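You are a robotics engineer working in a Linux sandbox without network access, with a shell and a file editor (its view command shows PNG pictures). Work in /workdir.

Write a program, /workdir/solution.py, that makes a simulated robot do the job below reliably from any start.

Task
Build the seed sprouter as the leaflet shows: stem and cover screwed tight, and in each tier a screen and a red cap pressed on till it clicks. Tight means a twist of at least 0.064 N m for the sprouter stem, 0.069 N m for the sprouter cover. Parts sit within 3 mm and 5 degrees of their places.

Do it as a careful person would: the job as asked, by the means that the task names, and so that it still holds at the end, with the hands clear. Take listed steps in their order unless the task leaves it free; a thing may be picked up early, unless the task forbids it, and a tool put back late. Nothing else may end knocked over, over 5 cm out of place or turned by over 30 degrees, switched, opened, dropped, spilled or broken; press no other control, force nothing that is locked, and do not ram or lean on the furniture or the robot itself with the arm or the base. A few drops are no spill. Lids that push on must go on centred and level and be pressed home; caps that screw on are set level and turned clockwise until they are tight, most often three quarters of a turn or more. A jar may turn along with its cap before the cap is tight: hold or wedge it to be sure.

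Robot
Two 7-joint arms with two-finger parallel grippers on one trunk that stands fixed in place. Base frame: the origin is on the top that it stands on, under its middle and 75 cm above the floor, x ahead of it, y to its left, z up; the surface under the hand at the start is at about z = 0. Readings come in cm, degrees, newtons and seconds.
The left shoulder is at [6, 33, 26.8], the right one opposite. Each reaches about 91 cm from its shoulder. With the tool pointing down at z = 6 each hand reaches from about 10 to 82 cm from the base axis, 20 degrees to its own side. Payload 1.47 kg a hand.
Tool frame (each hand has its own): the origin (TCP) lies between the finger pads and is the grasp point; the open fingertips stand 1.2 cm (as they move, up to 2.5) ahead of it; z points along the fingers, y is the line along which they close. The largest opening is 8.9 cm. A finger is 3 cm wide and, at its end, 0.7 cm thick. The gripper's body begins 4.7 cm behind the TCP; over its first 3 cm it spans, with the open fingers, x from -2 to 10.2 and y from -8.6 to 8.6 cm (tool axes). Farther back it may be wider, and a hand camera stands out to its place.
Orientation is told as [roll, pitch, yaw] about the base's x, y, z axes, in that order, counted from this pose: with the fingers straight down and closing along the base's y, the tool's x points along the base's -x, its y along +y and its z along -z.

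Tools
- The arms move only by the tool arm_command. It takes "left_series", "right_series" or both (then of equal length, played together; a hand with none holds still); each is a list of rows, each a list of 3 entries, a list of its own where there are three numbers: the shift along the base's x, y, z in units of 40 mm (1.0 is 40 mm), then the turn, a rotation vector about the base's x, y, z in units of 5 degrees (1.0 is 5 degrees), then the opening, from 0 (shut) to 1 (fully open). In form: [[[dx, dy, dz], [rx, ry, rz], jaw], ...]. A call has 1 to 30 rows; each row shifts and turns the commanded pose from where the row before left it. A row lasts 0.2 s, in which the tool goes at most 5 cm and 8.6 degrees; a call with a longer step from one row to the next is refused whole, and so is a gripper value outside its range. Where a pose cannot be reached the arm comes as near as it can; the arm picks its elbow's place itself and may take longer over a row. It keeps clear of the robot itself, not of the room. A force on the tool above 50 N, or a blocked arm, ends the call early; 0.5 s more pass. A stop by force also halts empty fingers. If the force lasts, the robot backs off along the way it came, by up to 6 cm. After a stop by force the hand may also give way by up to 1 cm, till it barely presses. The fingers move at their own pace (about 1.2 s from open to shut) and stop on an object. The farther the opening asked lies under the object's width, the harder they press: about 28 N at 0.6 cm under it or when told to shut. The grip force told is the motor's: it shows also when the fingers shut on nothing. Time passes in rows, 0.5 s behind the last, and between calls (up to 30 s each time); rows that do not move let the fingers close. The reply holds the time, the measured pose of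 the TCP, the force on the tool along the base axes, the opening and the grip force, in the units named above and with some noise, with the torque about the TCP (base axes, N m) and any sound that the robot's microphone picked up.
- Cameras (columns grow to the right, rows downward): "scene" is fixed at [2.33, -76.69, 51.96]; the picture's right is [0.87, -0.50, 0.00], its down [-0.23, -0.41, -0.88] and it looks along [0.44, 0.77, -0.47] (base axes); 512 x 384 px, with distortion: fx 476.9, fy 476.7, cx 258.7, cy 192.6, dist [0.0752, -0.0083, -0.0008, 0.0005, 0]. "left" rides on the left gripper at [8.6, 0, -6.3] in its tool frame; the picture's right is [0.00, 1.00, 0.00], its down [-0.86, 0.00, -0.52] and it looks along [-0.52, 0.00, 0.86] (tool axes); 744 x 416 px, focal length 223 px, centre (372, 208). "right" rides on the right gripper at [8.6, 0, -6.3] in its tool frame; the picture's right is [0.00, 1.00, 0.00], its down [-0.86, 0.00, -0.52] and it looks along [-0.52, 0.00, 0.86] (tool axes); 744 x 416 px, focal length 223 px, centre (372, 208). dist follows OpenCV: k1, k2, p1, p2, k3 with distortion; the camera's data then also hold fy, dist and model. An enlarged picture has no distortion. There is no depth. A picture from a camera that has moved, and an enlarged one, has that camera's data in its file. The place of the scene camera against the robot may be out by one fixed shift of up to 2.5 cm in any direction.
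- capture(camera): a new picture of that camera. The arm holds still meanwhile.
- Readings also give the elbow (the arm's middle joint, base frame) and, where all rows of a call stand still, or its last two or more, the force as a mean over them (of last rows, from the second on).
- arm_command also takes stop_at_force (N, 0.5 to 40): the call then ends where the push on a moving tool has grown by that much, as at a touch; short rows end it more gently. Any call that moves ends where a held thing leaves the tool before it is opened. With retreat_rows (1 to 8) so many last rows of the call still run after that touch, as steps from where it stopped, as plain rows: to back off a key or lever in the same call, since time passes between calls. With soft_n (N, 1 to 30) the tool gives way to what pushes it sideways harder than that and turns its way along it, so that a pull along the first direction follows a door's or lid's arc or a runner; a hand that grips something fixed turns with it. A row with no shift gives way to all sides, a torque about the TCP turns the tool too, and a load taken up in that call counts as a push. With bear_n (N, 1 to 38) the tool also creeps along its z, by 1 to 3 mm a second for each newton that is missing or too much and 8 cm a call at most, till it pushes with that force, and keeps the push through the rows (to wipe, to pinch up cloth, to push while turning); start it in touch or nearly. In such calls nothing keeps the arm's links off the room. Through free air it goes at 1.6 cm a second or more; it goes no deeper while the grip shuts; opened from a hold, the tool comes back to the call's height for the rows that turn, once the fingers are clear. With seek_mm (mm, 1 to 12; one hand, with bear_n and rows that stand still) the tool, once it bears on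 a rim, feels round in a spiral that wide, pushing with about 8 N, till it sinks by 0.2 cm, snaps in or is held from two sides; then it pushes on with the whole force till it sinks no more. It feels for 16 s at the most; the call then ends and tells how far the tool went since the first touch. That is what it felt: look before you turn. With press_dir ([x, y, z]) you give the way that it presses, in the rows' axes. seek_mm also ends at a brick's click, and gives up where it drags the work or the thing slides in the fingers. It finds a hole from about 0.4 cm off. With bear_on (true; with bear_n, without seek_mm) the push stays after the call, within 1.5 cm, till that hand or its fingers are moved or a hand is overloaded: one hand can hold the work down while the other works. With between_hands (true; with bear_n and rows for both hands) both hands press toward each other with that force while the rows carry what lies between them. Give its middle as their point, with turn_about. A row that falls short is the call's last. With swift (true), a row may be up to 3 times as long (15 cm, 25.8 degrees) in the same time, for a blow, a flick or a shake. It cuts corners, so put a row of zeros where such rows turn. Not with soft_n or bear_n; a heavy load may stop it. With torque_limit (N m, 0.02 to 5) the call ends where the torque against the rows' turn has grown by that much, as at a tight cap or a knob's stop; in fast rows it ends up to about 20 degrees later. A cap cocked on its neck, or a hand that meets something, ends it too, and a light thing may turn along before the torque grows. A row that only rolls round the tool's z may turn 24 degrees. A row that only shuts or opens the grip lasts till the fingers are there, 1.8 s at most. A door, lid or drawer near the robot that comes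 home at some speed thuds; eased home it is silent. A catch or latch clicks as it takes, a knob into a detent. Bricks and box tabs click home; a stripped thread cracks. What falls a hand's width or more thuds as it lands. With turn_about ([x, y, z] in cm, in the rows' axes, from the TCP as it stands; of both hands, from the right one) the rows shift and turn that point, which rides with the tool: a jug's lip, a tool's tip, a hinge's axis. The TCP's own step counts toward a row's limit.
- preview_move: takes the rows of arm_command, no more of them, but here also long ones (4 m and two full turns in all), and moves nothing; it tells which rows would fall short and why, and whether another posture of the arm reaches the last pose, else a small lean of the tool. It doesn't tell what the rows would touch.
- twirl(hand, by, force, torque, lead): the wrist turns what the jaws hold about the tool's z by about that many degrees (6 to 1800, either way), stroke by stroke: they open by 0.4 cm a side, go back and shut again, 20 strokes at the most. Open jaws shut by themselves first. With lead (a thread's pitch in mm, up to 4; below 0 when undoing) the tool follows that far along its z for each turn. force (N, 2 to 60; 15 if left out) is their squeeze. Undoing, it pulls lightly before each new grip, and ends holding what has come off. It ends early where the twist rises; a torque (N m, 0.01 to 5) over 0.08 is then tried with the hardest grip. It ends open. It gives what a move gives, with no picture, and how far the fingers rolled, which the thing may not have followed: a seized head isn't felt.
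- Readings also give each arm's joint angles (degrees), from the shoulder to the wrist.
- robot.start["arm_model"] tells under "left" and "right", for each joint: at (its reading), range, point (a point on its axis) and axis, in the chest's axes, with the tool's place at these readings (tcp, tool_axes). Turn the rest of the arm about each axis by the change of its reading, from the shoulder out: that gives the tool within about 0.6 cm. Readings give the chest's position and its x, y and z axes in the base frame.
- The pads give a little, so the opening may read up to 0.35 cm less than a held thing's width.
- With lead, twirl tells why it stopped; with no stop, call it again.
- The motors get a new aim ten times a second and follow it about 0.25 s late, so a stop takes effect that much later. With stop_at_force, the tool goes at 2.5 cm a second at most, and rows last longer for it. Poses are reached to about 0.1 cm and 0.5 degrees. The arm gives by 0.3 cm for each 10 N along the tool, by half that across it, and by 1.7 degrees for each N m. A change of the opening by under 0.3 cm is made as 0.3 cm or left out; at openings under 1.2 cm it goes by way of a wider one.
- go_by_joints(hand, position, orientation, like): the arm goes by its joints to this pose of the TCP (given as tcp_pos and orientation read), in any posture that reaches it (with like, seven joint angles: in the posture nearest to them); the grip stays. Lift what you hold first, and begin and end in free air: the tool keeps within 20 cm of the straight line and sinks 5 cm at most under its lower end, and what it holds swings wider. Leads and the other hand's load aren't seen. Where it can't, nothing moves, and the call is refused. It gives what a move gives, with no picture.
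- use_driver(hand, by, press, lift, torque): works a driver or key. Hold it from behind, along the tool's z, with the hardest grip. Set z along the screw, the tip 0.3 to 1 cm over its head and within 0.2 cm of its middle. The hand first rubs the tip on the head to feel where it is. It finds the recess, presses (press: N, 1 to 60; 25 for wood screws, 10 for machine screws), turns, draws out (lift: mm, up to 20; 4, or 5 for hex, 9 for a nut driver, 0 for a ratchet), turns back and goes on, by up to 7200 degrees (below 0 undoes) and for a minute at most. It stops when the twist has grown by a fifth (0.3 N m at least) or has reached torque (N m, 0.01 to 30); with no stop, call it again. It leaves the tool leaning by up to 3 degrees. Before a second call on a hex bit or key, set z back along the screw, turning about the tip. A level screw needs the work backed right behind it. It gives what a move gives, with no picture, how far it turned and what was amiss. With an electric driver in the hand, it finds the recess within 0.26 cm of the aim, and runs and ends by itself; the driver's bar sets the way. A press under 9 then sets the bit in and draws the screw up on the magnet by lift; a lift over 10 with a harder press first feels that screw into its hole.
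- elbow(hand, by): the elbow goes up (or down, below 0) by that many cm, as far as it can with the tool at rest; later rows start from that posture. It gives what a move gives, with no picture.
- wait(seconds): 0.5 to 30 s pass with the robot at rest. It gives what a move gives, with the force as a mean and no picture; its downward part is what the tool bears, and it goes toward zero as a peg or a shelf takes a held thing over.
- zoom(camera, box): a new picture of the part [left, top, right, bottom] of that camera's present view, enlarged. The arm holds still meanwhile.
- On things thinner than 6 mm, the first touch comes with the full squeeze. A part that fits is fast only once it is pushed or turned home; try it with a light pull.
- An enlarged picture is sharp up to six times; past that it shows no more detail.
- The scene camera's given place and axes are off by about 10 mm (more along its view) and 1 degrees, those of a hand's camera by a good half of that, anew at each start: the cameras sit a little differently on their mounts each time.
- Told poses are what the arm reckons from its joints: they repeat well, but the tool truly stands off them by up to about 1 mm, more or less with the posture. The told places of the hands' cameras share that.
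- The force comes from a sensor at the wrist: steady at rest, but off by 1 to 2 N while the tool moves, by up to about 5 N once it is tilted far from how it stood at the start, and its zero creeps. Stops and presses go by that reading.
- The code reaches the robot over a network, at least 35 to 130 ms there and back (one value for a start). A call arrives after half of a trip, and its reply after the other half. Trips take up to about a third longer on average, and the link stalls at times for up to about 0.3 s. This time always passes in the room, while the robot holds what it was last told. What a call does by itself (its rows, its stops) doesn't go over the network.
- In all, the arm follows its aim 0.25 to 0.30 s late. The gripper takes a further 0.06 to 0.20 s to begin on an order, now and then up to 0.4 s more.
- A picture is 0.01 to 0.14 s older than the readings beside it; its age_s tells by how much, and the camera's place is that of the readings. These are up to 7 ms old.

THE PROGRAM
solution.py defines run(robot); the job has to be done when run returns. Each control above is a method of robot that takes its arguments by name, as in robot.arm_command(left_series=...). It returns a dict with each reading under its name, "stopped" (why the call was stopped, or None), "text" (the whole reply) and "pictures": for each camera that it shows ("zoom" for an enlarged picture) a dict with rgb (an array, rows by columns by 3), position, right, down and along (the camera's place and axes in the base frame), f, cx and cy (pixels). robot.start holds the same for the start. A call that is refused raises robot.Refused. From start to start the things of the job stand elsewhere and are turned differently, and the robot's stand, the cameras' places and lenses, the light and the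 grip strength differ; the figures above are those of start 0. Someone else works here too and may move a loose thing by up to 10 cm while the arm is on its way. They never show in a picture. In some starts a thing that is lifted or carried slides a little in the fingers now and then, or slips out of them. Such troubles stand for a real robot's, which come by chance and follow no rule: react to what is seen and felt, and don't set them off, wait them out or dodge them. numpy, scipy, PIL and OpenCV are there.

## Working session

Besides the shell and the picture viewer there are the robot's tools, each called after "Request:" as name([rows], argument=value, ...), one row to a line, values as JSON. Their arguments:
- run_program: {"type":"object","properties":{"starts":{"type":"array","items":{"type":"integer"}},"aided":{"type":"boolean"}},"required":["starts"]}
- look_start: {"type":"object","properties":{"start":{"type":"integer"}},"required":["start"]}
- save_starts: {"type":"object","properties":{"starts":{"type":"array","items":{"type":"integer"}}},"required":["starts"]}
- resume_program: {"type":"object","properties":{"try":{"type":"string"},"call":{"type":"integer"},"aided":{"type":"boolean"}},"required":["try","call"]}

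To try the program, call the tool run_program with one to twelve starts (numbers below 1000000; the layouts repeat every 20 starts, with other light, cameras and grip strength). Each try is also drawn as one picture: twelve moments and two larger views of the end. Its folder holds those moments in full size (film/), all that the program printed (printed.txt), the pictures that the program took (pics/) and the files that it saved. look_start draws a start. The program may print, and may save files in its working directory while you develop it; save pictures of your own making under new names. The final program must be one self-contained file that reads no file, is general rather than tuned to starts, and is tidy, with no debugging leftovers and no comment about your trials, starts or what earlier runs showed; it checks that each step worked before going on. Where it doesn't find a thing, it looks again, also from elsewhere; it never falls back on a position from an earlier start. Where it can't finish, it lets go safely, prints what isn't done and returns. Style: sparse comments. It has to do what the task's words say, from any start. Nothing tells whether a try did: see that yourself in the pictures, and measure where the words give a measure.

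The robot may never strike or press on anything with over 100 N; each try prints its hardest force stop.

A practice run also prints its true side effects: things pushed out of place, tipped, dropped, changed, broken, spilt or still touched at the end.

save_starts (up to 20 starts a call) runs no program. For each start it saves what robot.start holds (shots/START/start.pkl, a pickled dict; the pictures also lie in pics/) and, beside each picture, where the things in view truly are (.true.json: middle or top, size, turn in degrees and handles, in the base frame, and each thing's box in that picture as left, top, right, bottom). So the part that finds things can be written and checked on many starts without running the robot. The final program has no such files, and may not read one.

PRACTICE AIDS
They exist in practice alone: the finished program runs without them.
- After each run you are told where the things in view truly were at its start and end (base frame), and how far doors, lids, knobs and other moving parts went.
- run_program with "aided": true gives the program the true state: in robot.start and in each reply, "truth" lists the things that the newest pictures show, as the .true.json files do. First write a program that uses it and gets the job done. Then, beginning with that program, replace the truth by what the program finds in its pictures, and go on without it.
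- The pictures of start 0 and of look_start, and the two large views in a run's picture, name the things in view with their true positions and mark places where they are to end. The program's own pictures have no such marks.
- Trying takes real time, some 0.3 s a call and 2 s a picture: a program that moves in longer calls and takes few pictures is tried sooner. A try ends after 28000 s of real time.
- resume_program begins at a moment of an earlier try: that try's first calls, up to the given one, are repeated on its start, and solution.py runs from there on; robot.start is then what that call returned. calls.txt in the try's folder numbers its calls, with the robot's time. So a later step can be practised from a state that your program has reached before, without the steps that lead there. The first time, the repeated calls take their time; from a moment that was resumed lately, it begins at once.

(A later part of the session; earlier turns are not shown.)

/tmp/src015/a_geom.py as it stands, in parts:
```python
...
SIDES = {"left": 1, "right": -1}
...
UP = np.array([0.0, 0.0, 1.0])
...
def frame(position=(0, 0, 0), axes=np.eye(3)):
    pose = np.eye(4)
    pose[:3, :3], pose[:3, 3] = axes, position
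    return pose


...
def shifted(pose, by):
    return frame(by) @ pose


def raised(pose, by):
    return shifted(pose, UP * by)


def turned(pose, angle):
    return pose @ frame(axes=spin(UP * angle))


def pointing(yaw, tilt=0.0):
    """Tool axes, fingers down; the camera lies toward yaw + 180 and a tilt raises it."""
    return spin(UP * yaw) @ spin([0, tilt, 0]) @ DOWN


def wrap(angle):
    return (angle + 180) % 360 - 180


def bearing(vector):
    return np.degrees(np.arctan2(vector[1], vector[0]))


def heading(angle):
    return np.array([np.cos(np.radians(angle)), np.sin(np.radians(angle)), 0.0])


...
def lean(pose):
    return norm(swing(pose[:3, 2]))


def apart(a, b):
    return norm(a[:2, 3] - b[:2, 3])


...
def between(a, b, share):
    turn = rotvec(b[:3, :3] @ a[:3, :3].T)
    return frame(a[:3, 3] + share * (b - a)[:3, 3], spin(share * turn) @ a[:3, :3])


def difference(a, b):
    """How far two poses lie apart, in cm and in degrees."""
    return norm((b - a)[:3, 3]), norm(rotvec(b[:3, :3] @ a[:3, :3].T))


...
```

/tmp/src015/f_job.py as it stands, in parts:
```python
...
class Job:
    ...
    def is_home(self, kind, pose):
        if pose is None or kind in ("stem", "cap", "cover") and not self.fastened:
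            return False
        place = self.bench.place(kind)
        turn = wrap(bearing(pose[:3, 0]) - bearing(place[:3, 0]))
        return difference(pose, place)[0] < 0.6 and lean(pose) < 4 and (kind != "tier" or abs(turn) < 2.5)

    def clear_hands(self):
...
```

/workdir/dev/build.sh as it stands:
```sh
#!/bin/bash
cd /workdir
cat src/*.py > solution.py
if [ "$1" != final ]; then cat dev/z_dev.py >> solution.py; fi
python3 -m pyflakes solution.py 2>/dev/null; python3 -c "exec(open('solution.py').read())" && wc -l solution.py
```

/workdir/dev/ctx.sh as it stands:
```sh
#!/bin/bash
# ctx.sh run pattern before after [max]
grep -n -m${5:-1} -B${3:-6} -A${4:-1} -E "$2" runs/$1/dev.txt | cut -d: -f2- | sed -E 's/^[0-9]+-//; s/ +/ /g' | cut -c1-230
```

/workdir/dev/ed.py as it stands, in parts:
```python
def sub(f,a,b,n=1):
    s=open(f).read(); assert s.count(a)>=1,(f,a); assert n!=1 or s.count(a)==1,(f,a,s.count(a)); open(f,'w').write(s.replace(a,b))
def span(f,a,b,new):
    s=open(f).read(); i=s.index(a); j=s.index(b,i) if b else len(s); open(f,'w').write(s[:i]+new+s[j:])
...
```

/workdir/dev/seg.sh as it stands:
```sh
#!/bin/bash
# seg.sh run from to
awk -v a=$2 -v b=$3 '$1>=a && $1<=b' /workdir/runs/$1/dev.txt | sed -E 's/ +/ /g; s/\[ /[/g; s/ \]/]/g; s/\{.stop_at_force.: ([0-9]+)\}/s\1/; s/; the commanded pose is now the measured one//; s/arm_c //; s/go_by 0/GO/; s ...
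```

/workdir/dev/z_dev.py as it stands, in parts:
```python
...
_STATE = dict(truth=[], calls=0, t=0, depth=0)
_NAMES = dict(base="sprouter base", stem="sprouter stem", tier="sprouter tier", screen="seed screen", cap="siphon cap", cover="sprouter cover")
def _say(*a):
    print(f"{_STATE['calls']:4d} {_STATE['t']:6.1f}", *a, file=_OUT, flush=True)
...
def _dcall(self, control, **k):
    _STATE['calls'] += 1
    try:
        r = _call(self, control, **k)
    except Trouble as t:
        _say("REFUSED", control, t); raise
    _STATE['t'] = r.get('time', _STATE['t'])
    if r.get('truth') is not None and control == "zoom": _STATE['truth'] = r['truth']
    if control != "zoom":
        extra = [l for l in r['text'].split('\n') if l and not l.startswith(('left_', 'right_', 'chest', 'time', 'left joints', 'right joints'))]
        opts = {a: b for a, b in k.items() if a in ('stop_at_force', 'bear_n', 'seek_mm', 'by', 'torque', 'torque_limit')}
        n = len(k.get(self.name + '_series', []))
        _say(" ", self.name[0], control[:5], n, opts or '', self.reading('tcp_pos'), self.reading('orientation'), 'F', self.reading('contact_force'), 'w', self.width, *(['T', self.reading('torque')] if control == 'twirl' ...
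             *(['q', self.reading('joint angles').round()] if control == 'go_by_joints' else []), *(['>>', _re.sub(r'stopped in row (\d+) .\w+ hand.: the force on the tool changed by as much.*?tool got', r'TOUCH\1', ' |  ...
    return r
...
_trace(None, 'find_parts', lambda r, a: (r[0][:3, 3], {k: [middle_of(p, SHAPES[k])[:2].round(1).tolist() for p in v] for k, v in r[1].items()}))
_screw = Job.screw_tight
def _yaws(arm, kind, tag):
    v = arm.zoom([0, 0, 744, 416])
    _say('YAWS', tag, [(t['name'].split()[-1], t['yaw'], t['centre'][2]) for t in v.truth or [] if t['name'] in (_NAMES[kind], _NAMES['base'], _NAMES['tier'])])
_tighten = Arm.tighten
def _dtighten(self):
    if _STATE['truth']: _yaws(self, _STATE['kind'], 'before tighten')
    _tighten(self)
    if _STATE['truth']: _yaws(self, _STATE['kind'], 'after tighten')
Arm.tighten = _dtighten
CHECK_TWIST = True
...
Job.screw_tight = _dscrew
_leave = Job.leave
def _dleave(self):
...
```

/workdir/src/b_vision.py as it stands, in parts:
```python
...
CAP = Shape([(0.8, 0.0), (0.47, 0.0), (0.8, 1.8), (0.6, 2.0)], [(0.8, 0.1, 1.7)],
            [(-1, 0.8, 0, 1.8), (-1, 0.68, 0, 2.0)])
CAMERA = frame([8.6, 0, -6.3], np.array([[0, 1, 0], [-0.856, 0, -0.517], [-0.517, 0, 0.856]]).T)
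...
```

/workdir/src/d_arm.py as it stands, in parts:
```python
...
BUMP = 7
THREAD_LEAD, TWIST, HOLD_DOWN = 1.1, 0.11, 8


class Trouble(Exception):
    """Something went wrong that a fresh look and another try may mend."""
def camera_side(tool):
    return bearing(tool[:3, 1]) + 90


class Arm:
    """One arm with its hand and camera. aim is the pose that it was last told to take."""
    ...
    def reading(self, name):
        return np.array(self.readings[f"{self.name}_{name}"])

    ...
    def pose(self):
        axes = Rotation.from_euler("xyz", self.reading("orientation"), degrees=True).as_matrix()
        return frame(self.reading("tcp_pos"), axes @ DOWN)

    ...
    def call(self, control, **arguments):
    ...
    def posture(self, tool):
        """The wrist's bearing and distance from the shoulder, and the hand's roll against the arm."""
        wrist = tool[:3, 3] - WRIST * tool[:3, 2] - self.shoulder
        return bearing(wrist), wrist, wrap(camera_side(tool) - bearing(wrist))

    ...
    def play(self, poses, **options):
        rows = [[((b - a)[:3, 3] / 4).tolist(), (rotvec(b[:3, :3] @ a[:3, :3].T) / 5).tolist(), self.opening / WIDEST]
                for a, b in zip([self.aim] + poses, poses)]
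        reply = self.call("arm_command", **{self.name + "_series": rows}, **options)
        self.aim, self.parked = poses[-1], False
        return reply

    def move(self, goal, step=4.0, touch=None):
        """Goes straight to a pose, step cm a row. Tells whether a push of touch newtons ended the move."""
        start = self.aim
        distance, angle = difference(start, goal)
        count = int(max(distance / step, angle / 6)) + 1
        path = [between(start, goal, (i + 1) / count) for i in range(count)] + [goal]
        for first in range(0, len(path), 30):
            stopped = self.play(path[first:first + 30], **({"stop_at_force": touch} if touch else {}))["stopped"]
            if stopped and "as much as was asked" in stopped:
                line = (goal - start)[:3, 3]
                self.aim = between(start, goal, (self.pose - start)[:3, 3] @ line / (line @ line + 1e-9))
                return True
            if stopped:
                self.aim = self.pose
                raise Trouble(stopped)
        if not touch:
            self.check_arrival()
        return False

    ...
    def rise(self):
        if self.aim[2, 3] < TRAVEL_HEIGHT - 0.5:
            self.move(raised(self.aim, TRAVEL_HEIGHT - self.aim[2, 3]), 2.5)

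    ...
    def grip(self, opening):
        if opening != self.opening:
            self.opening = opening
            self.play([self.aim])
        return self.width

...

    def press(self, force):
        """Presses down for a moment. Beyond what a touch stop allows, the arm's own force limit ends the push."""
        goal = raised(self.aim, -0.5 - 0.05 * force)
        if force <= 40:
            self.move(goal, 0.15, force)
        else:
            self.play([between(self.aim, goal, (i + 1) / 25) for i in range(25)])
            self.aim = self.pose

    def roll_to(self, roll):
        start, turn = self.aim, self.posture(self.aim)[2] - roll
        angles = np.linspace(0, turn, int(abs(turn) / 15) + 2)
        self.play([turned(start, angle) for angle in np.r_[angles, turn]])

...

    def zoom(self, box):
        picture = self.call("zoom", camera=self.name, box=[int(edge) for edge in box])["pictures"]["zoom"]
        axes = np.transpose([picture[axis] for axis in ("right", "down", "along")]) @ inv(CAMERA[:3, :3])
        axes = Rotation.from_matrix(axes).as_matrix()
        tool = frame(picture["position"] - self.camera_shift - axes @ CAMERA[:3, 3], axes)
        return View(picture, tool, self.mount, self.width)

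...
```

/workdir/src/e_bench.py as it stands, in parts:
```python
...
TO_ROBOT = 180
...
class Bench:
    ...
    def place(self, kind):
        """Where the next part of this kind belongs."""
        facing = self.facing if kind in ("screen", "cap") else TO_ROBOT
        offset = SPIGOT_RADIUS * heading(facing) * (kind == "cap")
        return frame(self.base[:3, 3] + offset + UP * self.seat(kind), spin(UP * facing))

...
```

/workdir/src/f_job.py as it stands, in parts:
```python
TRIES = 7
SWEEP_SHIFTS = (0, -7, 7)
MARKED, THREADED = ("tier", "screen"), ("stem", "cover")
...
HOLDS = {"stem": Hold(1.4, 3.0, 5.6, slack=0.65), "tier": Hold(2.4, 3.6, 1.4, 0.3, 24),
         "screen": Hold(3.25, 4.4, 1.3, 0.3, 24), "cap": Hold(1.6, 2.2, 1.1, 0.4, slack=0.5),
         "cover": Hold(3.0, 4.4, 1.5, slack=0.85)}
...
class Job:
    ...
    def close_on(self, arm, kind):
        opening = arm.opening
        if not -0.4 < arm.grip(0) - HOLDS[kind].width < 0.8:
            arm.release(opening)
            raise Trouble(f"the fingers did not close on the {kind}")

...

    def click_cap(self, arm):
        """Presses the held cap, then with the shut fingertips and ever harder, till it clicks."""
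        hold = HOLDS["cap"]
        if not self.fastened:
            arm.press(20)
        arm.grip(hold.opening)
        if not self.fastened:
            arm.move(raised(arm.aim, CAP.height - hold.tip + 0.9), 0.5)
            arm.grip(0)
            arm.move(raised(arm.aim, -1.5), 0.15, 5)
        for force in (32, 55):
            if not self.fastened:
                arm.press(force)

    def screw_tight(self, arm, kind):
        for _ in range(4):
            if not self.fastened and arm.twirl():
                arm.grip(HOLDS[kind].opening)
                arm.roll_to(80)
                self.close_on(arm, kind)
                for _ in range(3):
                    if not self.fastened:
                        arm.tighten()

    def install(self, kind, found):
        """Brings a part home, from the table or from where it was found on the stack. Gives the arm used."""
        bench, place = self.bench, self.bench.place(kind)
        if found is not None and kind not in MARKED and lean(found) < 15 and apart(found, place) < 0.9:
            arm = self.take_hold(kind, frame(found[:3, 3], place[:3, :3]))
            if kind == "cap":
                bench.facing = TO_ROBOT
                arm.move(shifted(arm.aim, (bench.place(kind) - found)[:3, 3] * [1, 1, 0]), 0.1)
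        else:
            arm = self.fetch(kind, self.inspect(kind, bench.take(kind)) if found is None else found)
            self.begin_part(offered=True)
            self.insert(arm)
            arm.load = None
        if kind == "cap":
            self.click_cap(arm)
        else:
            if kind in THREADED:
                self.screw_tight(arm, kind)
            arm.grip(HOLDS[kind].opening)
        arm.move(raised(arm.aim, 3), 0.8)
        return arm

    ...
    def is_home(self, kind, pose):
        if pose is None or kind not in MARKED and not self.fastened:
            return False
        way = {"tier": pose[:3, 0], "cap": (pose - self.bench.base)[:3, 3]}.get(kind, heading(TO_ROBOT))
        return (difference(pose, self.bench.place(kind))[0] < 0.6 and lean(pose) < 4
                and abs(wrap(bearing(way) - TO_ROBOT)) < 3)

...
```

```bash
cd /workdir && sed -n 160,172p runs/018_start24/calls.txt | cut -c1-250; dev/seg.sh 018_start16 207 235 . 230; grep -h "heard" runs/018_start*/dev.txt | sed -E 's/.*>>//' | cut -c1-200 | head -20
```

```text
160 408.1 s zoom
161 408.4 s zoom
162 409.5 s arm_command
163 414.8 s arm_command
164 417.0 s arm_command
165 418.2 s arm_command
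166 419.8 s arm_command
167 421.2 s arm_command
168 423.9 s arm_command
169 426.8 s arm_command
170 431.0 s arm_command
171 432.6 s arm_command
172 434.4 s arm_command
 207 518.3 l 2 [36.11 0.31 19.27] [0.2 23.9 5.3] F [0. 0. -0.3] w 2.41
 208 524.9 l 30 s6 [36.06 0.31 11.75] [0.2 23.9 5.3] F [-0.1 -0.1 -0.3] w 2.41
 209 527.1 l 10 s6 [36.12 0.21 10.51] [0.2 23.9 5.2] F [0.2 0.1 -0.3] w 2.31 >> stops so far: 1, the hardest at 50 N | stopped in row 8 (left hand): the force on the tool passed its limit at 50 N (the readings are from after the s
 209 527.1 TROUBLE insert stopped in row 8 (left hand): the force on the tool passed its limit at 50 N (the readings are from after the stop)
 209 527.1 == clear_hands
 210 529.0 l 6 [36.12 0.2 23.04] [0.2 23.9 5.3] F [0.2 -0.1 -0.5] w 2.31 >> stops so far: 1, the hardest at 50 N
 210 529.0 == put_down left
 211 533.7 l GO [44.81 19.18 23.01] [-0.1 23.8 -175.2] F [-0.3 -0.5 -0.3] w 2.31 q [52. -28. -27. 146. -37. 43. 55.] >> stops so far: 1, the hardest at 50 N
 212 541.5 l 10 s7 [44.79 19.25 6.03] [0. 24.1 -175.2] F [-0.5 -0.3 -0.3] w 2.31 >> stops so far: 1, the hardest at 50 N
 213 544.8 l 17 s4 [44.8 19.26 4.36] [0.1 24.1 -175.1] F [-0.3 -0.1 0.1] w 2.31 >> stops so far: 1, the hardest at 50 N | TOUCH14
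 214 545.8 l 1 [44.8 19.26 4.36] [0. 24.1 -175.2] F [-0.3 -0.3 0.1] w 3.54 >> stops so far: 1, the hardest at 50 N
 215 548.3 l 9 [44.7 19.21 23.] [0.1 24.1 -175.2] F [-0.4 -0.4 -0.1] w 3.54 >> stops so far: 1, the hardest at 50 N
 216 549.9 l 1 [44.7 19.23 22.98] [0.1 24. -175.2] F [-0.4 -0.3 -0.1] w 8.84 >> stops so far: 1, the hardest at 50 N
 217 552.0 l GO [36.02 25.21 31.75] [0.1 13.9 -90.2] F [0.4 -0.2 -0.1] w 8.84 q [27. -29. -2. 129. -14. 86. 117.] >> stops so far: 1, the hardest at 50 N
 219 554.4 l GO [35.98 3.3 31.83] [0. 14. -90.2] F [0.4 -0.2 -0.3] w 8.84 q [43. -2. 7. 104. -9. 90. 140.] >> stops so far: 1, the hardest at 50 N
 221 558.1 l GO [25.04 55.04 34.99] [0.1 0. -90.2] F [0.1 -0.1 0.] w 8.84 q [-48. -36. -1. 129. -0. 87. 41.] >> stops so far: 1, the hardest at 50 N
 222 561.3 r GO [36.06 -25.25 31.87] [0.1 14.2 90.2] F [0. 0.1 -0.2] w 8.87 q [30. -29. -4. 129. -15. 87. 118.] >> stops so far: 1, the hardest at 50 N
 224 562.9 r GO [35.99 -3.14 31.78] [0.1 14.3 90.1] F [0. 0.1 -0.3] w 8.87 q [45. -2. 5. 103. -9. 90. 141.] >> stops so far: 1, the hardest at 50 N
 225 562.9 == take_stock
 225 562.9 -> find_parts (array([34.8 , 0.13, 1.21]), {'stem': [], 'tier': [[46.2, 19.4], [55.4, 34.5]], 'screen': [[50.8, -26.7], [16.8, -23.1]], 'cap': [[31.0, -24.8], [21.6, -12.1]], 'cover': [[29.6, 14.1]]})
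 225 562.9 == on_stack tier
 226 572.7 r GO [25.01 -55.02 35.01] [0. -0.2 89.9] F [-0.1 0.2 -0.6] w 8.87 q [-48. -36. -1. 129. -0. 88. 41.] >> stops so far: 1, the hardest at 50 N
 227 575.1 l GO [33.37 1.62 22.98] [-0.1 22.2 120.1] F [-0.5 0. 0.1] w 8.84 q [9. -30. 36. 146. 36. 41. -39.] >> stops so far: 1, the hardest at 50 N
 228 575.1 FIT 43 sight_stack stack v [60] m 0.56 d [0.05 0.04 -0.3] turn 0.1 err [0.05 0.06 0.01] true [34.8, 0.1, 3.0] yaw -95.0 tilt 0
 229 575.1 FIT 44 on_stack tier v [61] m 0.36 d [0.22 -0.28 0.77] turn 0.7 err [0.25 -0.21 3.78] true [34.8, 0.1, 5.4] yaw -88.0 tilt 0
 229 575.1 -> find_mark None
 230 578.2 l GO [44.99 19.51 23.03] [-0.1 22. 149.8] F [-0.6 -0.3 0.4] w 8.84 q [-22. -31. 37. 146. 37. 43. -40.] >> stops so far: 1, the hardest at 50 N
 231 578.2 FIT 45 inspect tier v [62] m 0.73 d [0. -0.02 -0.05] turn 0.1 err [-0.01 0.11 -0.05] true [46.2, 19.3, 2.4] yaw 80.0 tilt 0
 231 578.2 -> find_mark tier v 62 dir 349.8
 231 578.2 == pick left tier
 232 581.3 l GO [44.91 19.08 22.97] [-0.1 23.7 -165.2] F [-0.3 -0.3 -0.1] w 8.84 q [26. -23. -1. 145. -24. 41. 56.] >> stops so far: 1, the hardest at 50 N
 233 583.0 l 1 [44.92 19.07 22.97] [-0.1 23.7 -165.2] F [-0.2 -0.3 -0.1] w 3.57 >> stops so far: 1, the hardest at 50 N
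 234 590.8 l 9 s7 [44.95 19.1 7.72] [-0.1 23.7 -165.2] F [-0.5 -0.5 0.] w 3.57 >> stops so far: 1, the hardest at 50 N
 235 590.8 FIT 46 pick tier v [63] m 0.75 d [0.03 -0.01 0.02] turn 0.1 err [0.01 0.1 -0.02] true [46.2, 19.3, 2.4] yaw 80.0 tilt 0
 235 590.8 -> find_mark tier v 63 dir 349.5
 heard: snap | TOUCH8
 heard: snap | stops so far: 1, the hardest at 50 N | TOUCH9
 heard: snap | stops so far: 1, the hardest at 50 N | TOUCH9
 heard: snap | stops so far: 1, the hardest at 54 N | stopped in row 19 (right hand): the force on the tool passed its limit at 54 N (the readings are from after the stop); the commanded pose is now t
 heard: snap | stops so far: 1, the hardest at 54 N | TOUCH11
 heard: snap | stops so far: 1, the hardest at 54 N | TOUCH13
 heard: snap | TOUCH12
 heard: snap | stops so far: 1, the hardest at 53 N | stopped in row 19 (right hand): the force on the tool passed its limit at 53 N (the readings are from after the stop); the commanded pose is now t
 heard: snap | stops so far: 1, the hardest at 53 N | TOUCH13
```

```bash
cd /workdir && cat > dev/exp_head.py <<'E'

np.set_printoptions(precision=2, suppress=True, linewidth=200)
def mkarm(robot, name, readings, opening):
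    a = Arm.__new__(Arm)
    a.robot, a.name, a.side, a.readings = robot, name, SIDES[name], readings
    a.shoulder = np.array([6, 33 * a.side, 26.8])
    a.aim, a.opening, a.mount = a.pose, opening, CAMERA
    a.camera_shift = np.zeros(3)
    a.parked, a.load, a.fastened, a.out_of_reach = False, None, False, []
    return a
def show(a, tag, r=None):
    extra = [l for l in r['text'].split('\n') if l and not l.startswith(('left_', 'right_', 'chest', 'time', 'left joints', 'right joints'))] if r else ''
    print(tag, a.readings['time'], a.reading('tcp_pos'), a.reading('orientation'), 'F', a.reading('contact_force'), 'T', a.reading('torque'), 'w', a.width, str(extra)[:150])
E
cat > /tmp/e1.py <<'E'
def run(robot):
    a = mkarm(robot, 'right', dict(robot.start), 0)
    show(a, 'start')
    r = a.play([raised(a.aim, -0.15 * i) for i in range(1, 12)], stop_at_force=5); show(a, 'touch', r)
    print(r['text'][-400:])
    for i in range(9):
        r = a.play([raised(a.aim, -0.125 * j) for j in (1, 2, 2, 2, 2)]); show(a, f'step{i}', r)
        if a.fastened or r['stopped'] or a.reading('contact_force')[2] > 42: break
    for i in range(5):
        if a.fastened or r['stopped']: break
        F = a.reading('contact_force')
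        g = shifted(a.aim, [0.015 * F[0], 0.015 * F[1], 0])
        r = a.play([g] * 4); show(a, f'null{i}', r)
E
cat src/a_geom.py src/b_vision.py src/c_find.py src/d_arm.py dev/exp_head.py /tmp/e1.py > solution.py; python3 -c "exec(open('solution.py').read())"
```

```text
(no output)
```

Request:
resume_program(try="018_start24", call=167, aided=true)

```text
start 24: the program ran to its end; ended at 439 s after 11 calls; force stops 0; side effects: sp siphon1 is still touched; picture: runs/019_start24/film.png
truly, at the start (base frame, cm): sprouter tier middle [43.5, 16.7, 2.4], turned -80.0 degrees; seed screen middle [42.5, -15.0, 2.0], turned -90.0 degrees; sprouter tier middle [42.3, 33.6, 2.4], turned -148.0 degrees; seed screen middle [42.9, -27.4, 2.0], turned -105.0 degrees; sprouter tier middle [28.0, 30.0, 2.4], turned -90.0 degrees; seed screen middle [21.9, -28.1, 2.0], turned 70.0 degrees; sprouter stem middle [44.5, 0.0, 6.0], turned -90.0 degrees; siphon cap middle [15.0, 3.3, 0.8], turned -48.0 degrees; siphon cap middle [15.0, -17.7, 0.8], turned 7.0 degrees; siphon cap middle [30.3, -19.6, 1.7], turned 146.0 degrees; sprouter cover middle [27.5, 15.5, 2.5], turned -90.0 degrees; sprouter leaflet middle [63.8, -4.0, 13.3], turned -90.0 degrees; sprouter work board middle [35.0, 0.0, 1.1], turned -90.0 degrees; sprouter base middle [30.0, 0.0, 3.0], turned -90.0 degrees; orange t-shirt middle [68.6, 29.3, 3.2], its own corners (two of the hem, then the upper outer ends) [[69.9, 21.1, 0.2], [68.2, 27.9, 0.2], [78.9, 34.0, 0.1], [61.1, 23.6, 0.1]], the middle of its top edge [71.1, 37.0, 0.6], 19% lying open
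truly, at the end (base frame, cm): sprouter tier middle [29.9, 0.2, 5.4], turned -90.0 degrees; seed screen middle [29.8, 0.3, 5.3], turned -90.0 degrees; sprouter tier middle [42.3, 33.6, 2.4], turned -148.0 degrees; seed screen middle [42.9, -27.4, 2.0], turned -105.0 degrees; sprouter tier middle [28.0, 30.0, 2.4], turned -90.0 degrees; seed screen middle [21.9, -28.1, 2.0], turned 70.0 degrees; sprouter stem middle [29.8, 0.2, 9.0], turned -127.0 degrees; siphon cap middle [26.3, 0.3, 5.5], turned 67.0 degrees; siphon cap middle [15.0, -17.7, 0.8], turned 7.0 degrees; siphon cap middle [30.2, -19.6, 1.7], turned 174.0 degrees; sprouter cover middle [27.5, 15.5, 2.5], turned -90.0 degrees; sprouter base middle [29.8, 0.2, 3.0], turned -94.0 degrees; sprouter work board middle [35.0, 0.0, 1.1], turned -90.0 degrees; sprouter leaflet middle [63.8, -4.0, 13.3], turned -90.0 degrees
start 421.2 [26.51  0.07 10.2 ] [ 0.1 -0.8  0.6] F [ 0.1 -0.3  0.8] T [0.05 0.02 0.  ] w 0.0 
touch 423.6 [26.52  0.05  9.12] [ 0.1 -0.8  0.6] F [-0.2 -0.3  1.6] T [ 0.03 -0.03  0.  ] w 0.0 ["stopped in row 10 (right hand): the force on the tool changed by as much as was asked; the commanded pose now lies on the row's line, as far along a
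, -2.1, -3.9, 144.8, -1.3, 36.9, -121.1]
right_elbow: [8.29, -29.51, 56.3]
right joints allow a turn about the tool's z of: [290.0, -50.0]
chest position: [0.01, 0.0, 26.81]
chest axes: [[1.0, 0.0, 0.0], [0.0, 1.0, 0.0], [0.0, 0.0, 1.0]]
stopped in row 10 (right hand): the force on the tool changed by as much as was asked; the commanded pose now lies on the row's line, as far along as the tool got
step0 425.2 [26.53  0.11  9.1 ] [ 0.1 -0.7  0.6] F [-0.7 -1.2  5.2] T [0.   0.02 0.  ] w 0.0 []
step1 426.8 [26.55  0.12  9.09] [ 0.2 -0.7  0.6] F [-2.2 -2.9 11.6] T [-0.04  0.07  0.  ] w 0.0 []
step2 428.4 [26.56  0.15  9.07] [ 0.2 -0.7  0.6] F [-3.4 -4.6 16.2] T [-0.11  0.13  0.01] w 0.0 []
step3 429.9 [26.59  0.24  9.04] [ 0.2 -0.7  0.6] F [-4.  -5.7 20.2] T [-0.12  0.19  0.02] w 0.0 []
step4 431.5 [26.6   0.28  9.03] [ 0.2 -0.7  0.6] F [-5.  -6.8 24.3] T [-0.16  0.21  0.01] w 0.0 []
step5 433.1 [26.6   0.27  9.  ] [ 0.3 -0.7  0.6] F [-4.7 -8.5 30.4] T [-0.22  0.23  0.02] w 0.0 []
step6 434.7 [26.61  0.29  8.99] [ 0.3 -0.7  0.5] F [ -5.8 -10.2  34.7] T [-0.27  0.26  0.02] w 0.0 []
step7 436.3 [26.62  0.31  8.98] [ 0.3 -0.7  0.5] F [ -6.7 -12.4  39.4] T [-0.31  0.32  0.03] w 0.0 []
step8 437.9 [26.64  0.37  8.97] [ 0.3 -0.6  0.5] F [ -7.9 -14.1  44. ] T [-0.39  0.36  0.03] w 0.0 []
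null0 439.3 [26.61  0.31  8.93] [ 0.7 -0.8  0.5] F [ -7.  -10.6  42.5] T [-0.26  0.33  0.02] w 0.0 ['heard: snap']
```

```bash
cd /workdir && dev/seg.sh 018_start9 48 53; cat > /tmp/e2.py <<'E'
def yaws(a):
    t = a.call("zoom", camera=a.name, box=[0, 0, 744, 416])['truth']
    print('    ', [(x['name'].split()[-1], x['yaw'], x['centre']) for x in t if x['name'] in ('sprouter stem', 'sprouter base')])
def run(robot):
    a = mkarm(robot, 'left', dict(robot.start), 0)
    show(a, 'start')
    total = 0
    for s in range(4):
        a.grip(3.0); a.roll_to(135); a.grip(0)
        for c in range(2 if s < 3 else 1):
            r = a.play([turned(a.aim, 4.5 * (i + 1)) for i in range(30)], bear_n=8, torque_limit=0.07)
            a.aim = a.pose if r['stopped'] else raised(a.pose, -0.3)
            total += 135
            show(a, f'stroke {total}', r)
            if r['stopped']: return yaws(a)
        a.move(raised(a.aim, 0.3))
        yaws(a)
    for i in range(30):
        g = turned(a.aim, 5)
        r = a.play([turned(a.aim, 2.5), g, g, g, g]); total += 5
        print(total, a.reading('orientation')[2], a.reading('torque'), a.reading('contact_force'))
        if abs(a.reading('torque')[2]) > 0.2: break
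    yaws(a)
E
cat src/a_geom.py src/b_vision.py src/c_find.py src/d_arm.py dev/exp_head.py /tmp/e2.py > solution.py; python3 -c "exec(open('solution.py').read())"
```

```text
 48 96.3 l 5 s7 [35.12 -0.03 15.46] [0.2 0.1 -138.7] F [0.1 -0.4 0.] w 1.39
 49 96.3 FIT 14 sight_stack base v [18] m 0.66 d [-0.18 -0. -0.04] turn 0.1 err [-0.03 -0.02 -0.05] true [35.0, 0.0, 3.0] yaw -90.0 tilt 0
 50 96.3 FIT 15 in_hand stem v [19] m 0.75 d [-0.04 -0.02 0.04] turn 0.4 err [0.08 0.08 0.] true [35.0, -0.1, 12.5] yaw -49.0 tilt 1
 51 97.9 l 2 [35.04 -0.1 15.45] [-0.3 0.2 -138.7] F [-0.4 -0.3 0.3] w 1.39
 52 103.5 l 30 s6 [35.07 -0.02 12.33] [-0.2 0.1 -138.7] F [0.3 0.6 0.5] w 1.39 >> TOUCH24
 52 103.5 == screw_tight left stem
 53 183.7 l twirl 0 {'by': 1800} [35.01 -0.2 11.92] [-0.2 -0.2 111.7] F [-0.2 0. 0.4] w 2.15 T [0.01 -0.04 -0.01] >> fingers rolled: 1108.0 | strokes: 9 | stopped: it turns too hard, or the 
```

Request:
resume_program(try="018_start9", call=52, aided=true)

```text
start 9: the program ran to its end; ended at 230 s after 56 calls; force stops 0; side effects: sp stem is still touched; picture: runs/020_start9/film.png
truly, at the start (base frame, cm): sprouter tier middle [46.9, 16.9, 2.4], turned 25.0 degrees; seed screen middle [45.5, -15.7, 2.0], turned -78.0 degrees; sprouter tier middle [53.4, 33.0, 2.4], turned -167.0 degrees; seed screen middle [47.5, -28.5, 2.0], turned -90.0 degrees; sprouter tier middle [23.8, 32.4, 2.2], turned 12.0 degrees; seed screen middle [32.9, -30.6, 2.0], turned 22.0 degrees; sprouter stem middle [49.5, 0.0, 6.0], turned -90.0 degrees; siphon cap middle [21.3, 3.9, 0.8], turned 81.0 degrees; siphon cap middle [19.7, -1.5, 0.8], turned -20.0 degrees; siphon cap middle [54.7, -3.5, 1.7], turned -170.0 degrees; sprouter cover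 middle [24.3, 15.0, 2.4], turned 108.0 degrees; sprouter base middle [35.0, 0.0, 3.0], turned -90.0 degrees; sprouter work board middle [40.0, 0.0, 1.1], turned -90.0 degrees; sprouter leaflet middle [68.8, -4.1, 13.3], turned -92.0 degrees
truly, at the end (base frame, cm): sprouter tier middle [46.9, 16.9, 2.4], turned 25.0 degrees; seed screen middle [45.5, -15.7, 2.0], turned -78.0 degrees; sprouter tier middle [53.4, 33.0, 2.4], turned -167.0 degrees; seed screen middle [47.5, -28.5, 2.0], turned -90.0 degrees; sprouter tier middle [23.8, 32.4, 2.2], turned 12.0 degrees; seed screen middle [32.9, -30.6, 2.0], turned 22.0 degrees; sprouter stem middle [35.1, 0.1, 9.0], turned -49.0 degrees; siphon cap middle [21.3, 3.9, 0.8], turned 81.0 degrees; siphon cap middle [19.7, -1.5, 0.8], turned -20.0 degrees; siphon cap middle [54.6, -3.5, 1.7], turned -170.0 degrees; sprouter cover middle [24.3, 15.0, 2.4], turned 108.0 degrees; sprouter base middle [35.1, 0.1, 3.0], turned -90.0 degrees; sprouter work board middle [40.0, 0.0, 1.1], turned -90.0 degrees; sprouter leaflet middle [68.8, -4.1, 13.3], turned -92.0 degrees
tart 103.5 [35.06 -0.01 12.33] [  -0.2    0.1 -138.7] F [0.3 0.6 0.5] T [-0.07  0.04  0.  ] w 1.39 
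stroke 135 114.4 [35.   -0.14 12.28] [ -0.3  -0.1 131.5] F [-4.6  0.8  7.8] T [0.15 0.09 0.01] w 1.39 []
stroke 270 121.1 [34.98 -0.11 12.24] [ 0.  -0.1 -3.5] F [-4.2  0.9  7.7] T [0.13 0.09 0.01] w 1.39 []
     [('stem', 41.0, [35.1, 0.0, 9.2]), ('base', -90.0, [35.1, 0.0, 3.0])]
stroke 405 136.4 [35.11 -0.19 12.04] [  0.   -0.1 131.1] F [-1.5 -0.7  7.3] T [0.15 0.1  0.01] w 1.35 []
stroke 540 143.1 [35.01 -0.14 11.98] [ 0.2  0.2 -3.9] F [-4.9  0.8  8.5] T [0.1  0.11 0.01] w 1.35 []
     [('stem', 131.0, [35.1, 0.0, 9.2]), ('base', -90.0, [35.1, 0.0, 3.0])]
stroke 675 159.1 [35.11 -0.2  11.86] [ -0.3   0.  131.3] F [-1.3  0.4  9.5] T [-0.08 -0.02  0.01] w 1.35 []
stroke 810 165.8 [35.01 -0.13 11.84] [ 0.2 -0.4 -3.9] F [-2.3  0.5  8.7] T [0.08 0.07 0.  ] w 1.35 []
     [('stem', -139.0, [35.1, 0.0, 9.1]), ('base', -90.0, [35.1, 0.0, 3.0])]
stroke 945 181.2 [35.14 -0.21 11.71] [ -0.2   0.4 131.1] F [0.1 0.2 6.9] T [-0.13  0.02  0.01] w 1.35 []
     [('stem', 86.0, [35.1, 0.0, 9.1]), ('base', -90.0, [35.1, 0.0, 3.0])]
950 125.9 [-0.08 -0.02  0.01] [ 3.  -2.8  0.5]
955 121.0 [-0.16 -0.02  0.  ] [ 3.1 -2.2  0.8]
960 116.0 [-0.15 -0.04  0.  ] [ 3.1 -2.3  0.5]
965 111.1 [-0.17 -0.1   0.  ] [ 0.9 -2.8  0.7]
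970 106.1 [-0.16 -0.03  0.  ] [ 1.2 -3.1  0.9]
975 100.9 [-0.14 -0.1   0.01] [ 0.6 -3.6  0.6]
980 96.1 [ 0.06 -0.02  0.01] [ 0.7 -3.9  1. ]
985 90.8 [ 0.   -0.01 -0.01] [-0.6 -2.6  2.3]
990 86.2 [ 0.02  0.05 -0.01] [-0.3 -2.9  2.5]
995 81.2 [0.02 0.06 0.  ] [-0.2 -2.9  2.9]
1000 75.9 [0.04 0.01 0.  ] [-0.4 -3.   2.5]
1005 71.2 [-0.03  0.19  0.  ] [-0.5 -3.1  3.1]
1010 66.2 [0.04 0.01 0.  ] [-0.7 -3.4  2.5]
1015 61.2 [-0.05  0.25  0.  ] [-0.6 -3.2  3. ]
1020 56.1 [-0.09  0.2   0.01] [-1.  -3.1  3. ]
1025 50.9 [0.02 0.02 0.  ] [-2.2 -1.4  3.7]
1030 45.9 [ 0.   -0.01  0.01] [-2.2 -1.2  3.8]
1035 41.1 [-0.03  0.13  0.  ] [-2.1 -1.3  3.8]
1040 35.9 [-0.01  0.01  0.  ] [-1.7 -0.7  3.7]
1045 31.3 [-0.06  0.01  0.  ] [-1.7 -0.5  3.8]
1050 26.0 [ 0.06 -0.06  0.  ] [-2.1 -1.3  3.5]
1055 21.3 [ 0.   -0.03  0.01] [-2.3 -1.1  3.9]
1060 15.9 [-0.02  0.    0.03] [-2.3 -1.1  3.5]
1065 11.0 [-0.05  0.15  0.06] [-2.7 -1.4  3.9]
1070 6.2 [ 0.   -0.02  0.06] [-2.7 -1.1  4.1]
1075 1.4 [0.2  0.1  0.08] [-3.1  0.5  5.2]
1080 -3.8 [ 0.02 -0.01  0.1 ] [-3.3  1.   4.8]
1085 -8.7 [0.02 0.04 0.23] [-1.3  1.5  4. ]
     [('stem', -49.0, [35.1, 0.1, 9.0]), ('base', -90.0, [35.1, 0.1, 3.0])]
```

```bash
cd /workdir && python3 - <<'E'
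import glob,re,numpy as np
from collections import defaultdict
D=defaultdict(list)
for f in glob.glob('runs/01[58]_start*/dev.txt'):
    for l in open(f):
        m=re.search(r'FIT \d+ on_stack (\w+) v \[\d+\] m ([\d.]+) d \[([^\]]*)\] turn ([\d.]+) err \[([^\]]*)\]',l)
        if m:
            d=np.array(m.group(3).split(),float); e=np.array(m.group(5).split(),float)
            if np.linalg.norm(e)<0.7: D[m.group(1)].append(np.r_[float(m.group(2)),d,np.linalg.norm(d),float(m.group(4))])
np.set_printoptions(precision=2,suppress=True)
for k,v in D.items():
    v=np.array(v); print(k,len(v),'min',v.min(0),'max',v.max(0),'mean',v.mean(0))
E
```

```text
stem 15 min [ 0.73 -0.06 -0.17  0.06  0.06  0.  ] max [0.83 0.11 0.07 0.14 0.23 0.3 ] mean [ 0.79  0.01 -0.02  0.09  0.11  0.15]
tier 34 min [ 0.31 -0.12 -0.11 -0.33  0.03  0.  ] max [0.77 0.19 0.09 0.02 0.34 2.6 ] mean [ 0.51  0.01 -0.01 -0.05  0.1   0.36]
screen 50 min [ 0.62 -0.23 -0.13 -1.35  0.04  0.1 ] max [0.89 0.24 0.18 0.1  1.37 2.5 ] mean [ 0.81  0.05  0.   -0.46  0.55  0.5 ]
cap 50 min [ 0.81 -0.23 -0.21 -0.23  0.04  0.  ] max [0.93 0.09 0.17 0.4  0.42 0.6 ] mean [ 0.9  -0.01 -0.03  0.17  0.23  0.23]
cover 7 min [ 0.82 -0.09 -0.08 -0.04  0.04  0.2 ] max [0.86 0.05 0.37 0.11 0.38 0.3 ] mean [ 0.85 -0.01  0.05  0.03  0.12  0.24]
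```

```bash
cd /workdir && cat dev/ed.py && python3 - <<'E'
exec(open('dev/ed.py').read())
sub(D, '''THREAD_LEAD, TWIST, HOLD_DOWN = 1.1, 0.11, 8
''', '''ROLL_LIMIT, TWIST, HOLD_DOWN = 135, 0.13, 8
PUSHES, GIVE = (14, 24, 32, 39, 44, 47, 47, 47, 60), np.array([0.028, 0.028, 0.047])
''')
sub(D, '''            if stopped and "as much as was asked" in stopped:
                line = (goal - start)[:3, 3]
                self.aim = between(start, goal, (self.pose - start)[:3, 3] @ line / (line @ line + 1e-9))
                return True
            if stopped:
                self.aim = self.pose
                raise Trouble(stopped)
''', '''            if stopped and "as much as was asked" in stopped:
                line = (goal - start)[:3, 3]
                self.aim = between(start, goal, (self.pose - start)[:3, 3] @ line / (line @ line + 1e-9))
                return True
            if stopped and touch and "force on the tool" in stopped:
                return True
            if stopped:
                raise Trouble(stopped)
''')
sub(D, '''        self.aim, self.parked = poses[-1], False
        return reply
''', '''        self.aim, self.parked = self.pose if reply["stopped"] else poses[-1], False
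        return reply["stopped"]
''')
sub(D, '''            stopped = self.play(path[first:first + 30], **({"stop_at_force": touch} if touch else {}))["stopped"]''',
 '''            stopped = self.play(path[first:first + 30], **({"stop_at_force": touch} if touch else {}))''')
s=open(D).read()
i=s.index('    def press(self, force):'); j=s.index('    def zoom(self, box):')
s=s[:i]+'''    def press(self):
        """Pushes down ever harder till something clicks, and steers so that the push stays straight."""
        start = self.aim
        for force in PUSHES:
            goal = shifted(self.aim, (self.reading("contact_force") - force * UP) * GIVE)
            if self.play([between(self.aim, goal, 0.5)] + [goal] * 4):
                return
            if self.fastened:
                break
        self.move(start, 0.6)

    def roll_back(self):
        turn = self.posture(self.aim)[2] - ROLL_LIMIT
        self.play([turned(self.aim, angle) for angle in np.r_[np.linspace(0, turn, int(abs(turn) / 20) + 2), turn]])

    def screw(self, angles, **options):
        """Turns the held part clockwise and bears on it, which keeps the base from turning along."""
        stopped = self.play([turned(self.aim, angle) for angle in angles], bear_n=HOLD_DOWN, **options)
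        self.aim = self.pose if stopped else raised(self.pose, -0.3)
        if stopped and "torque" not in stopped:
            raise Trouble(stopped)
        return bool(stopped)

    def spin_down(self):
        """One quick stroke. Tells whether the twist has begun to rise."""
        free = self.reading("torque")[2]
        angle = np.clip(self.posture(self.aim)[2] + ROLL_LIMIT, 1, 250)
        stopped = self.screw(np.r_[np.linspace(0, angle, int(angle / 9) + 2), angle], torque_limit=0.045)
        return stopped or self.reading("torque")[2] - free > 0.025

    def tighten(self):
        """Turns on in small steps until the twist, read at rest, is well above what is asked."""
        free = self.reading("torque")[2]
        for _ in range(14):
            self.screw([1.5, 3, 3, 3])
            if self.reading("torque")[2] - free > TWIST:
                self.fastened = True
                return

'''+s[j:]
open(D,'w').write(s)
s=open(F).read()
i=s.index('    def click_cap(self, arm):'); j=s.index('    def install(self')
s=s[:i]+'''    def click_cap(self, arm):
        """Presses the held cap and then, if it hasn't clicked, presses harder with the shut fingertips."""
        hold = HOLDS["cap"]
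        if not self.fastened:
            arm.move(raised(arm.aim, -1.5), 0.15, 20)
        arm.grip(hold.opening)
        if not self.fastened:
            arm.move(raised(arm.aim, CAP.height - hold.tip + 0.9), 0.5)
            arm.grip(0)
            if not arm.move(raised(arm.aim, -1.5), 0.15, 5):
                raise Trouble("the fingertips missed the cap")
            arm.press()

    def screw_tight(self, arm, kind):
        rising = arm.spin_down()
        for _ in range(STROKES):
            held = arm.pose
            arm.grip(HOLDS[kind].opening)
            arm.aim = arm.pose
            arm.move(held)
            arm.roll_back()
            self.close_on(arm, kind)
            if rising:
                arm.tighten()
            if self.fastened:
                return
            rising = arm.spin_down()

'''+s[j:]
open(F,'w').write(s)
sub(F,'TRIES = 7\n','TRIES, STROKES = 7, 14\n')
sub(F,'''        way = {"tier": pose[:3, 0], "cap": (pose - self.bench.base)[:3, 3]}.get(kind, heading(TO_ROBOT))
        return (difference(pose, self.bench.place(kind))[0] < 0.6 and lean(pose) < 4
                and abs(wrap(bearing(way) - TO_ROBOT)) < 3)''','''        place = self.bench.place(kind)
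        way = {"tier": pose[:3, 0], "cap": (pose - self.bench.base)[:3, 3]}.get(kind, heading(TO_ROBOT))
        return (apart(pose, place) < 0.6 and pose[2, 3] < place[2, 3] + 0.35 and lean(pose) < 4
                and abs(wrap(bearing(way) - TO_ROBOT)) < 3)''')
E
grep -n "\.play(" src/*.py | cut -c1-150
```

```text
def sub(f,a,b,n=1):
    s=open(f).read(); assert s.count(a)>=1,(f,a); assert n!=1 or s.count(a)==1,(f,a,s.count(a)); open(f,'w').write(s.replace(a,b))
def span(f,a,b,new):
    s=open(f).read(); i=s.index(a); j=s.index(b,i) if b else len(s); open(f,'w').write(s[:i]+new+s[j:])
A,B,C,D,Eb,F=('/workdir/src/'+x for x in('a_geom.py','b_vision.py','c_find.py','d_arm.py','e_bench.py','f_job.py'))
src/d_arm.py:79:            stopped = self.play(path[first:first + 30], **({"stop_at_force": touch} if touch else {}))
src/d_arm.py:143:            self.play([self.aim])
src/d_arm.py:152:        self.play([self.aim] * 6, bear_n=8, seek_mm=3, press_dir=[0, 0, -1])
src/d_arm.py:160:            if self.play([between(self.aim, goal, 0.5)] + [goal] * 4):
src/d_arm.py:168:        self.play([turned(self.aim, angle) for angle in np.r_[np.linspace(0, turn, int(abs(turn) / 20) + 2), turn]])
src/d_arm.py:172:        stopped = self.play([turned(self.aim, angle) for angle in angles], bear_n=HOLD_DOWN, **options)
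```

```bash
cd /workdir && python3 - <<'E'
exec(open('dev/ed.py').read())
sub(D,'''ROLL_LIMIT, 1, 250)
        stopped = self.screw(np.r_[np.linspace(0, angle, int(angle / 9) + 2), angle], torque_limit=0.045)''','''ROLL_LIMIT, 1, 238)
        stopped = self.screw(np.r_[np.linspace(0, angle, int(angle / 8.6) + 2), angle], torque_limit=0.045)''')
sub(F,'''            held = arm.pose
            arm.grip(HOLDS[kind].opening)
''','''            held = frame(arm.pose[:3, 3], pointing(camera_side(arm.pose) + 180))
            arm.grip(HOLDS[kind].opening)
''')
Z='/workdir/dev/z_dev.py'
span(Z,"_screw = Job.screw_tight","_leave = Job.leave",'''_screw = Job.screw_tight
def _yaws(arm, kind, tag):
    v = arm.zoom([0, 0, 744, 416])
    _say('YAWS', tag, [(t['name'].split()[-1], t['yaw'], t['centre'][2]) for t in v.truth or [] if t['name'] in (_NAMES[kind], _NAMES['base'], _NAMES['tier'])])
def _dscrew(self, arm, kind):
    if _STATE['truth']: _yaws(arm, kind, 'before')
    _screw(self, arm, kind)
    if _STATE['truth']: _yaws(arm, kind, 'after')
Job.screw_tight = _dscrew
''')
sub(Z,"if control == 'twirl' or 'torque_limit' in k else []","if 'bear_n' in k else []")
sub(Z,"        extra = [l for l in r['text'].split('\\n') if l and not l.startswith(('left_',","        extra = [l for l in r['text'].split('\\n') if l and not l.startswith(('stops so far', 'left_',")
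open('dev/ctx.sh','w').write('''#!/bin/bash
# ctx.sh run pattern before after [max]
grep -m${5:-1} -B${3:-6} -A${4:-1} -E "$2" /workdir/runs/$1/dev.txt | sed -E 's/ +/ /g; s/\\[ /[/g; s/ \\]/]/g; s/\\{.stop_at_force.: ([0-9]+)\\}/s\\1/; s/; the commanded pose is now the measured one//; s/arm_c //; s/go_by 0/GO/; s/ q \\[.*\\]$//' | cut -c1-200
''')
E
dev/build.sh
```

```text
1530 solution.py
```

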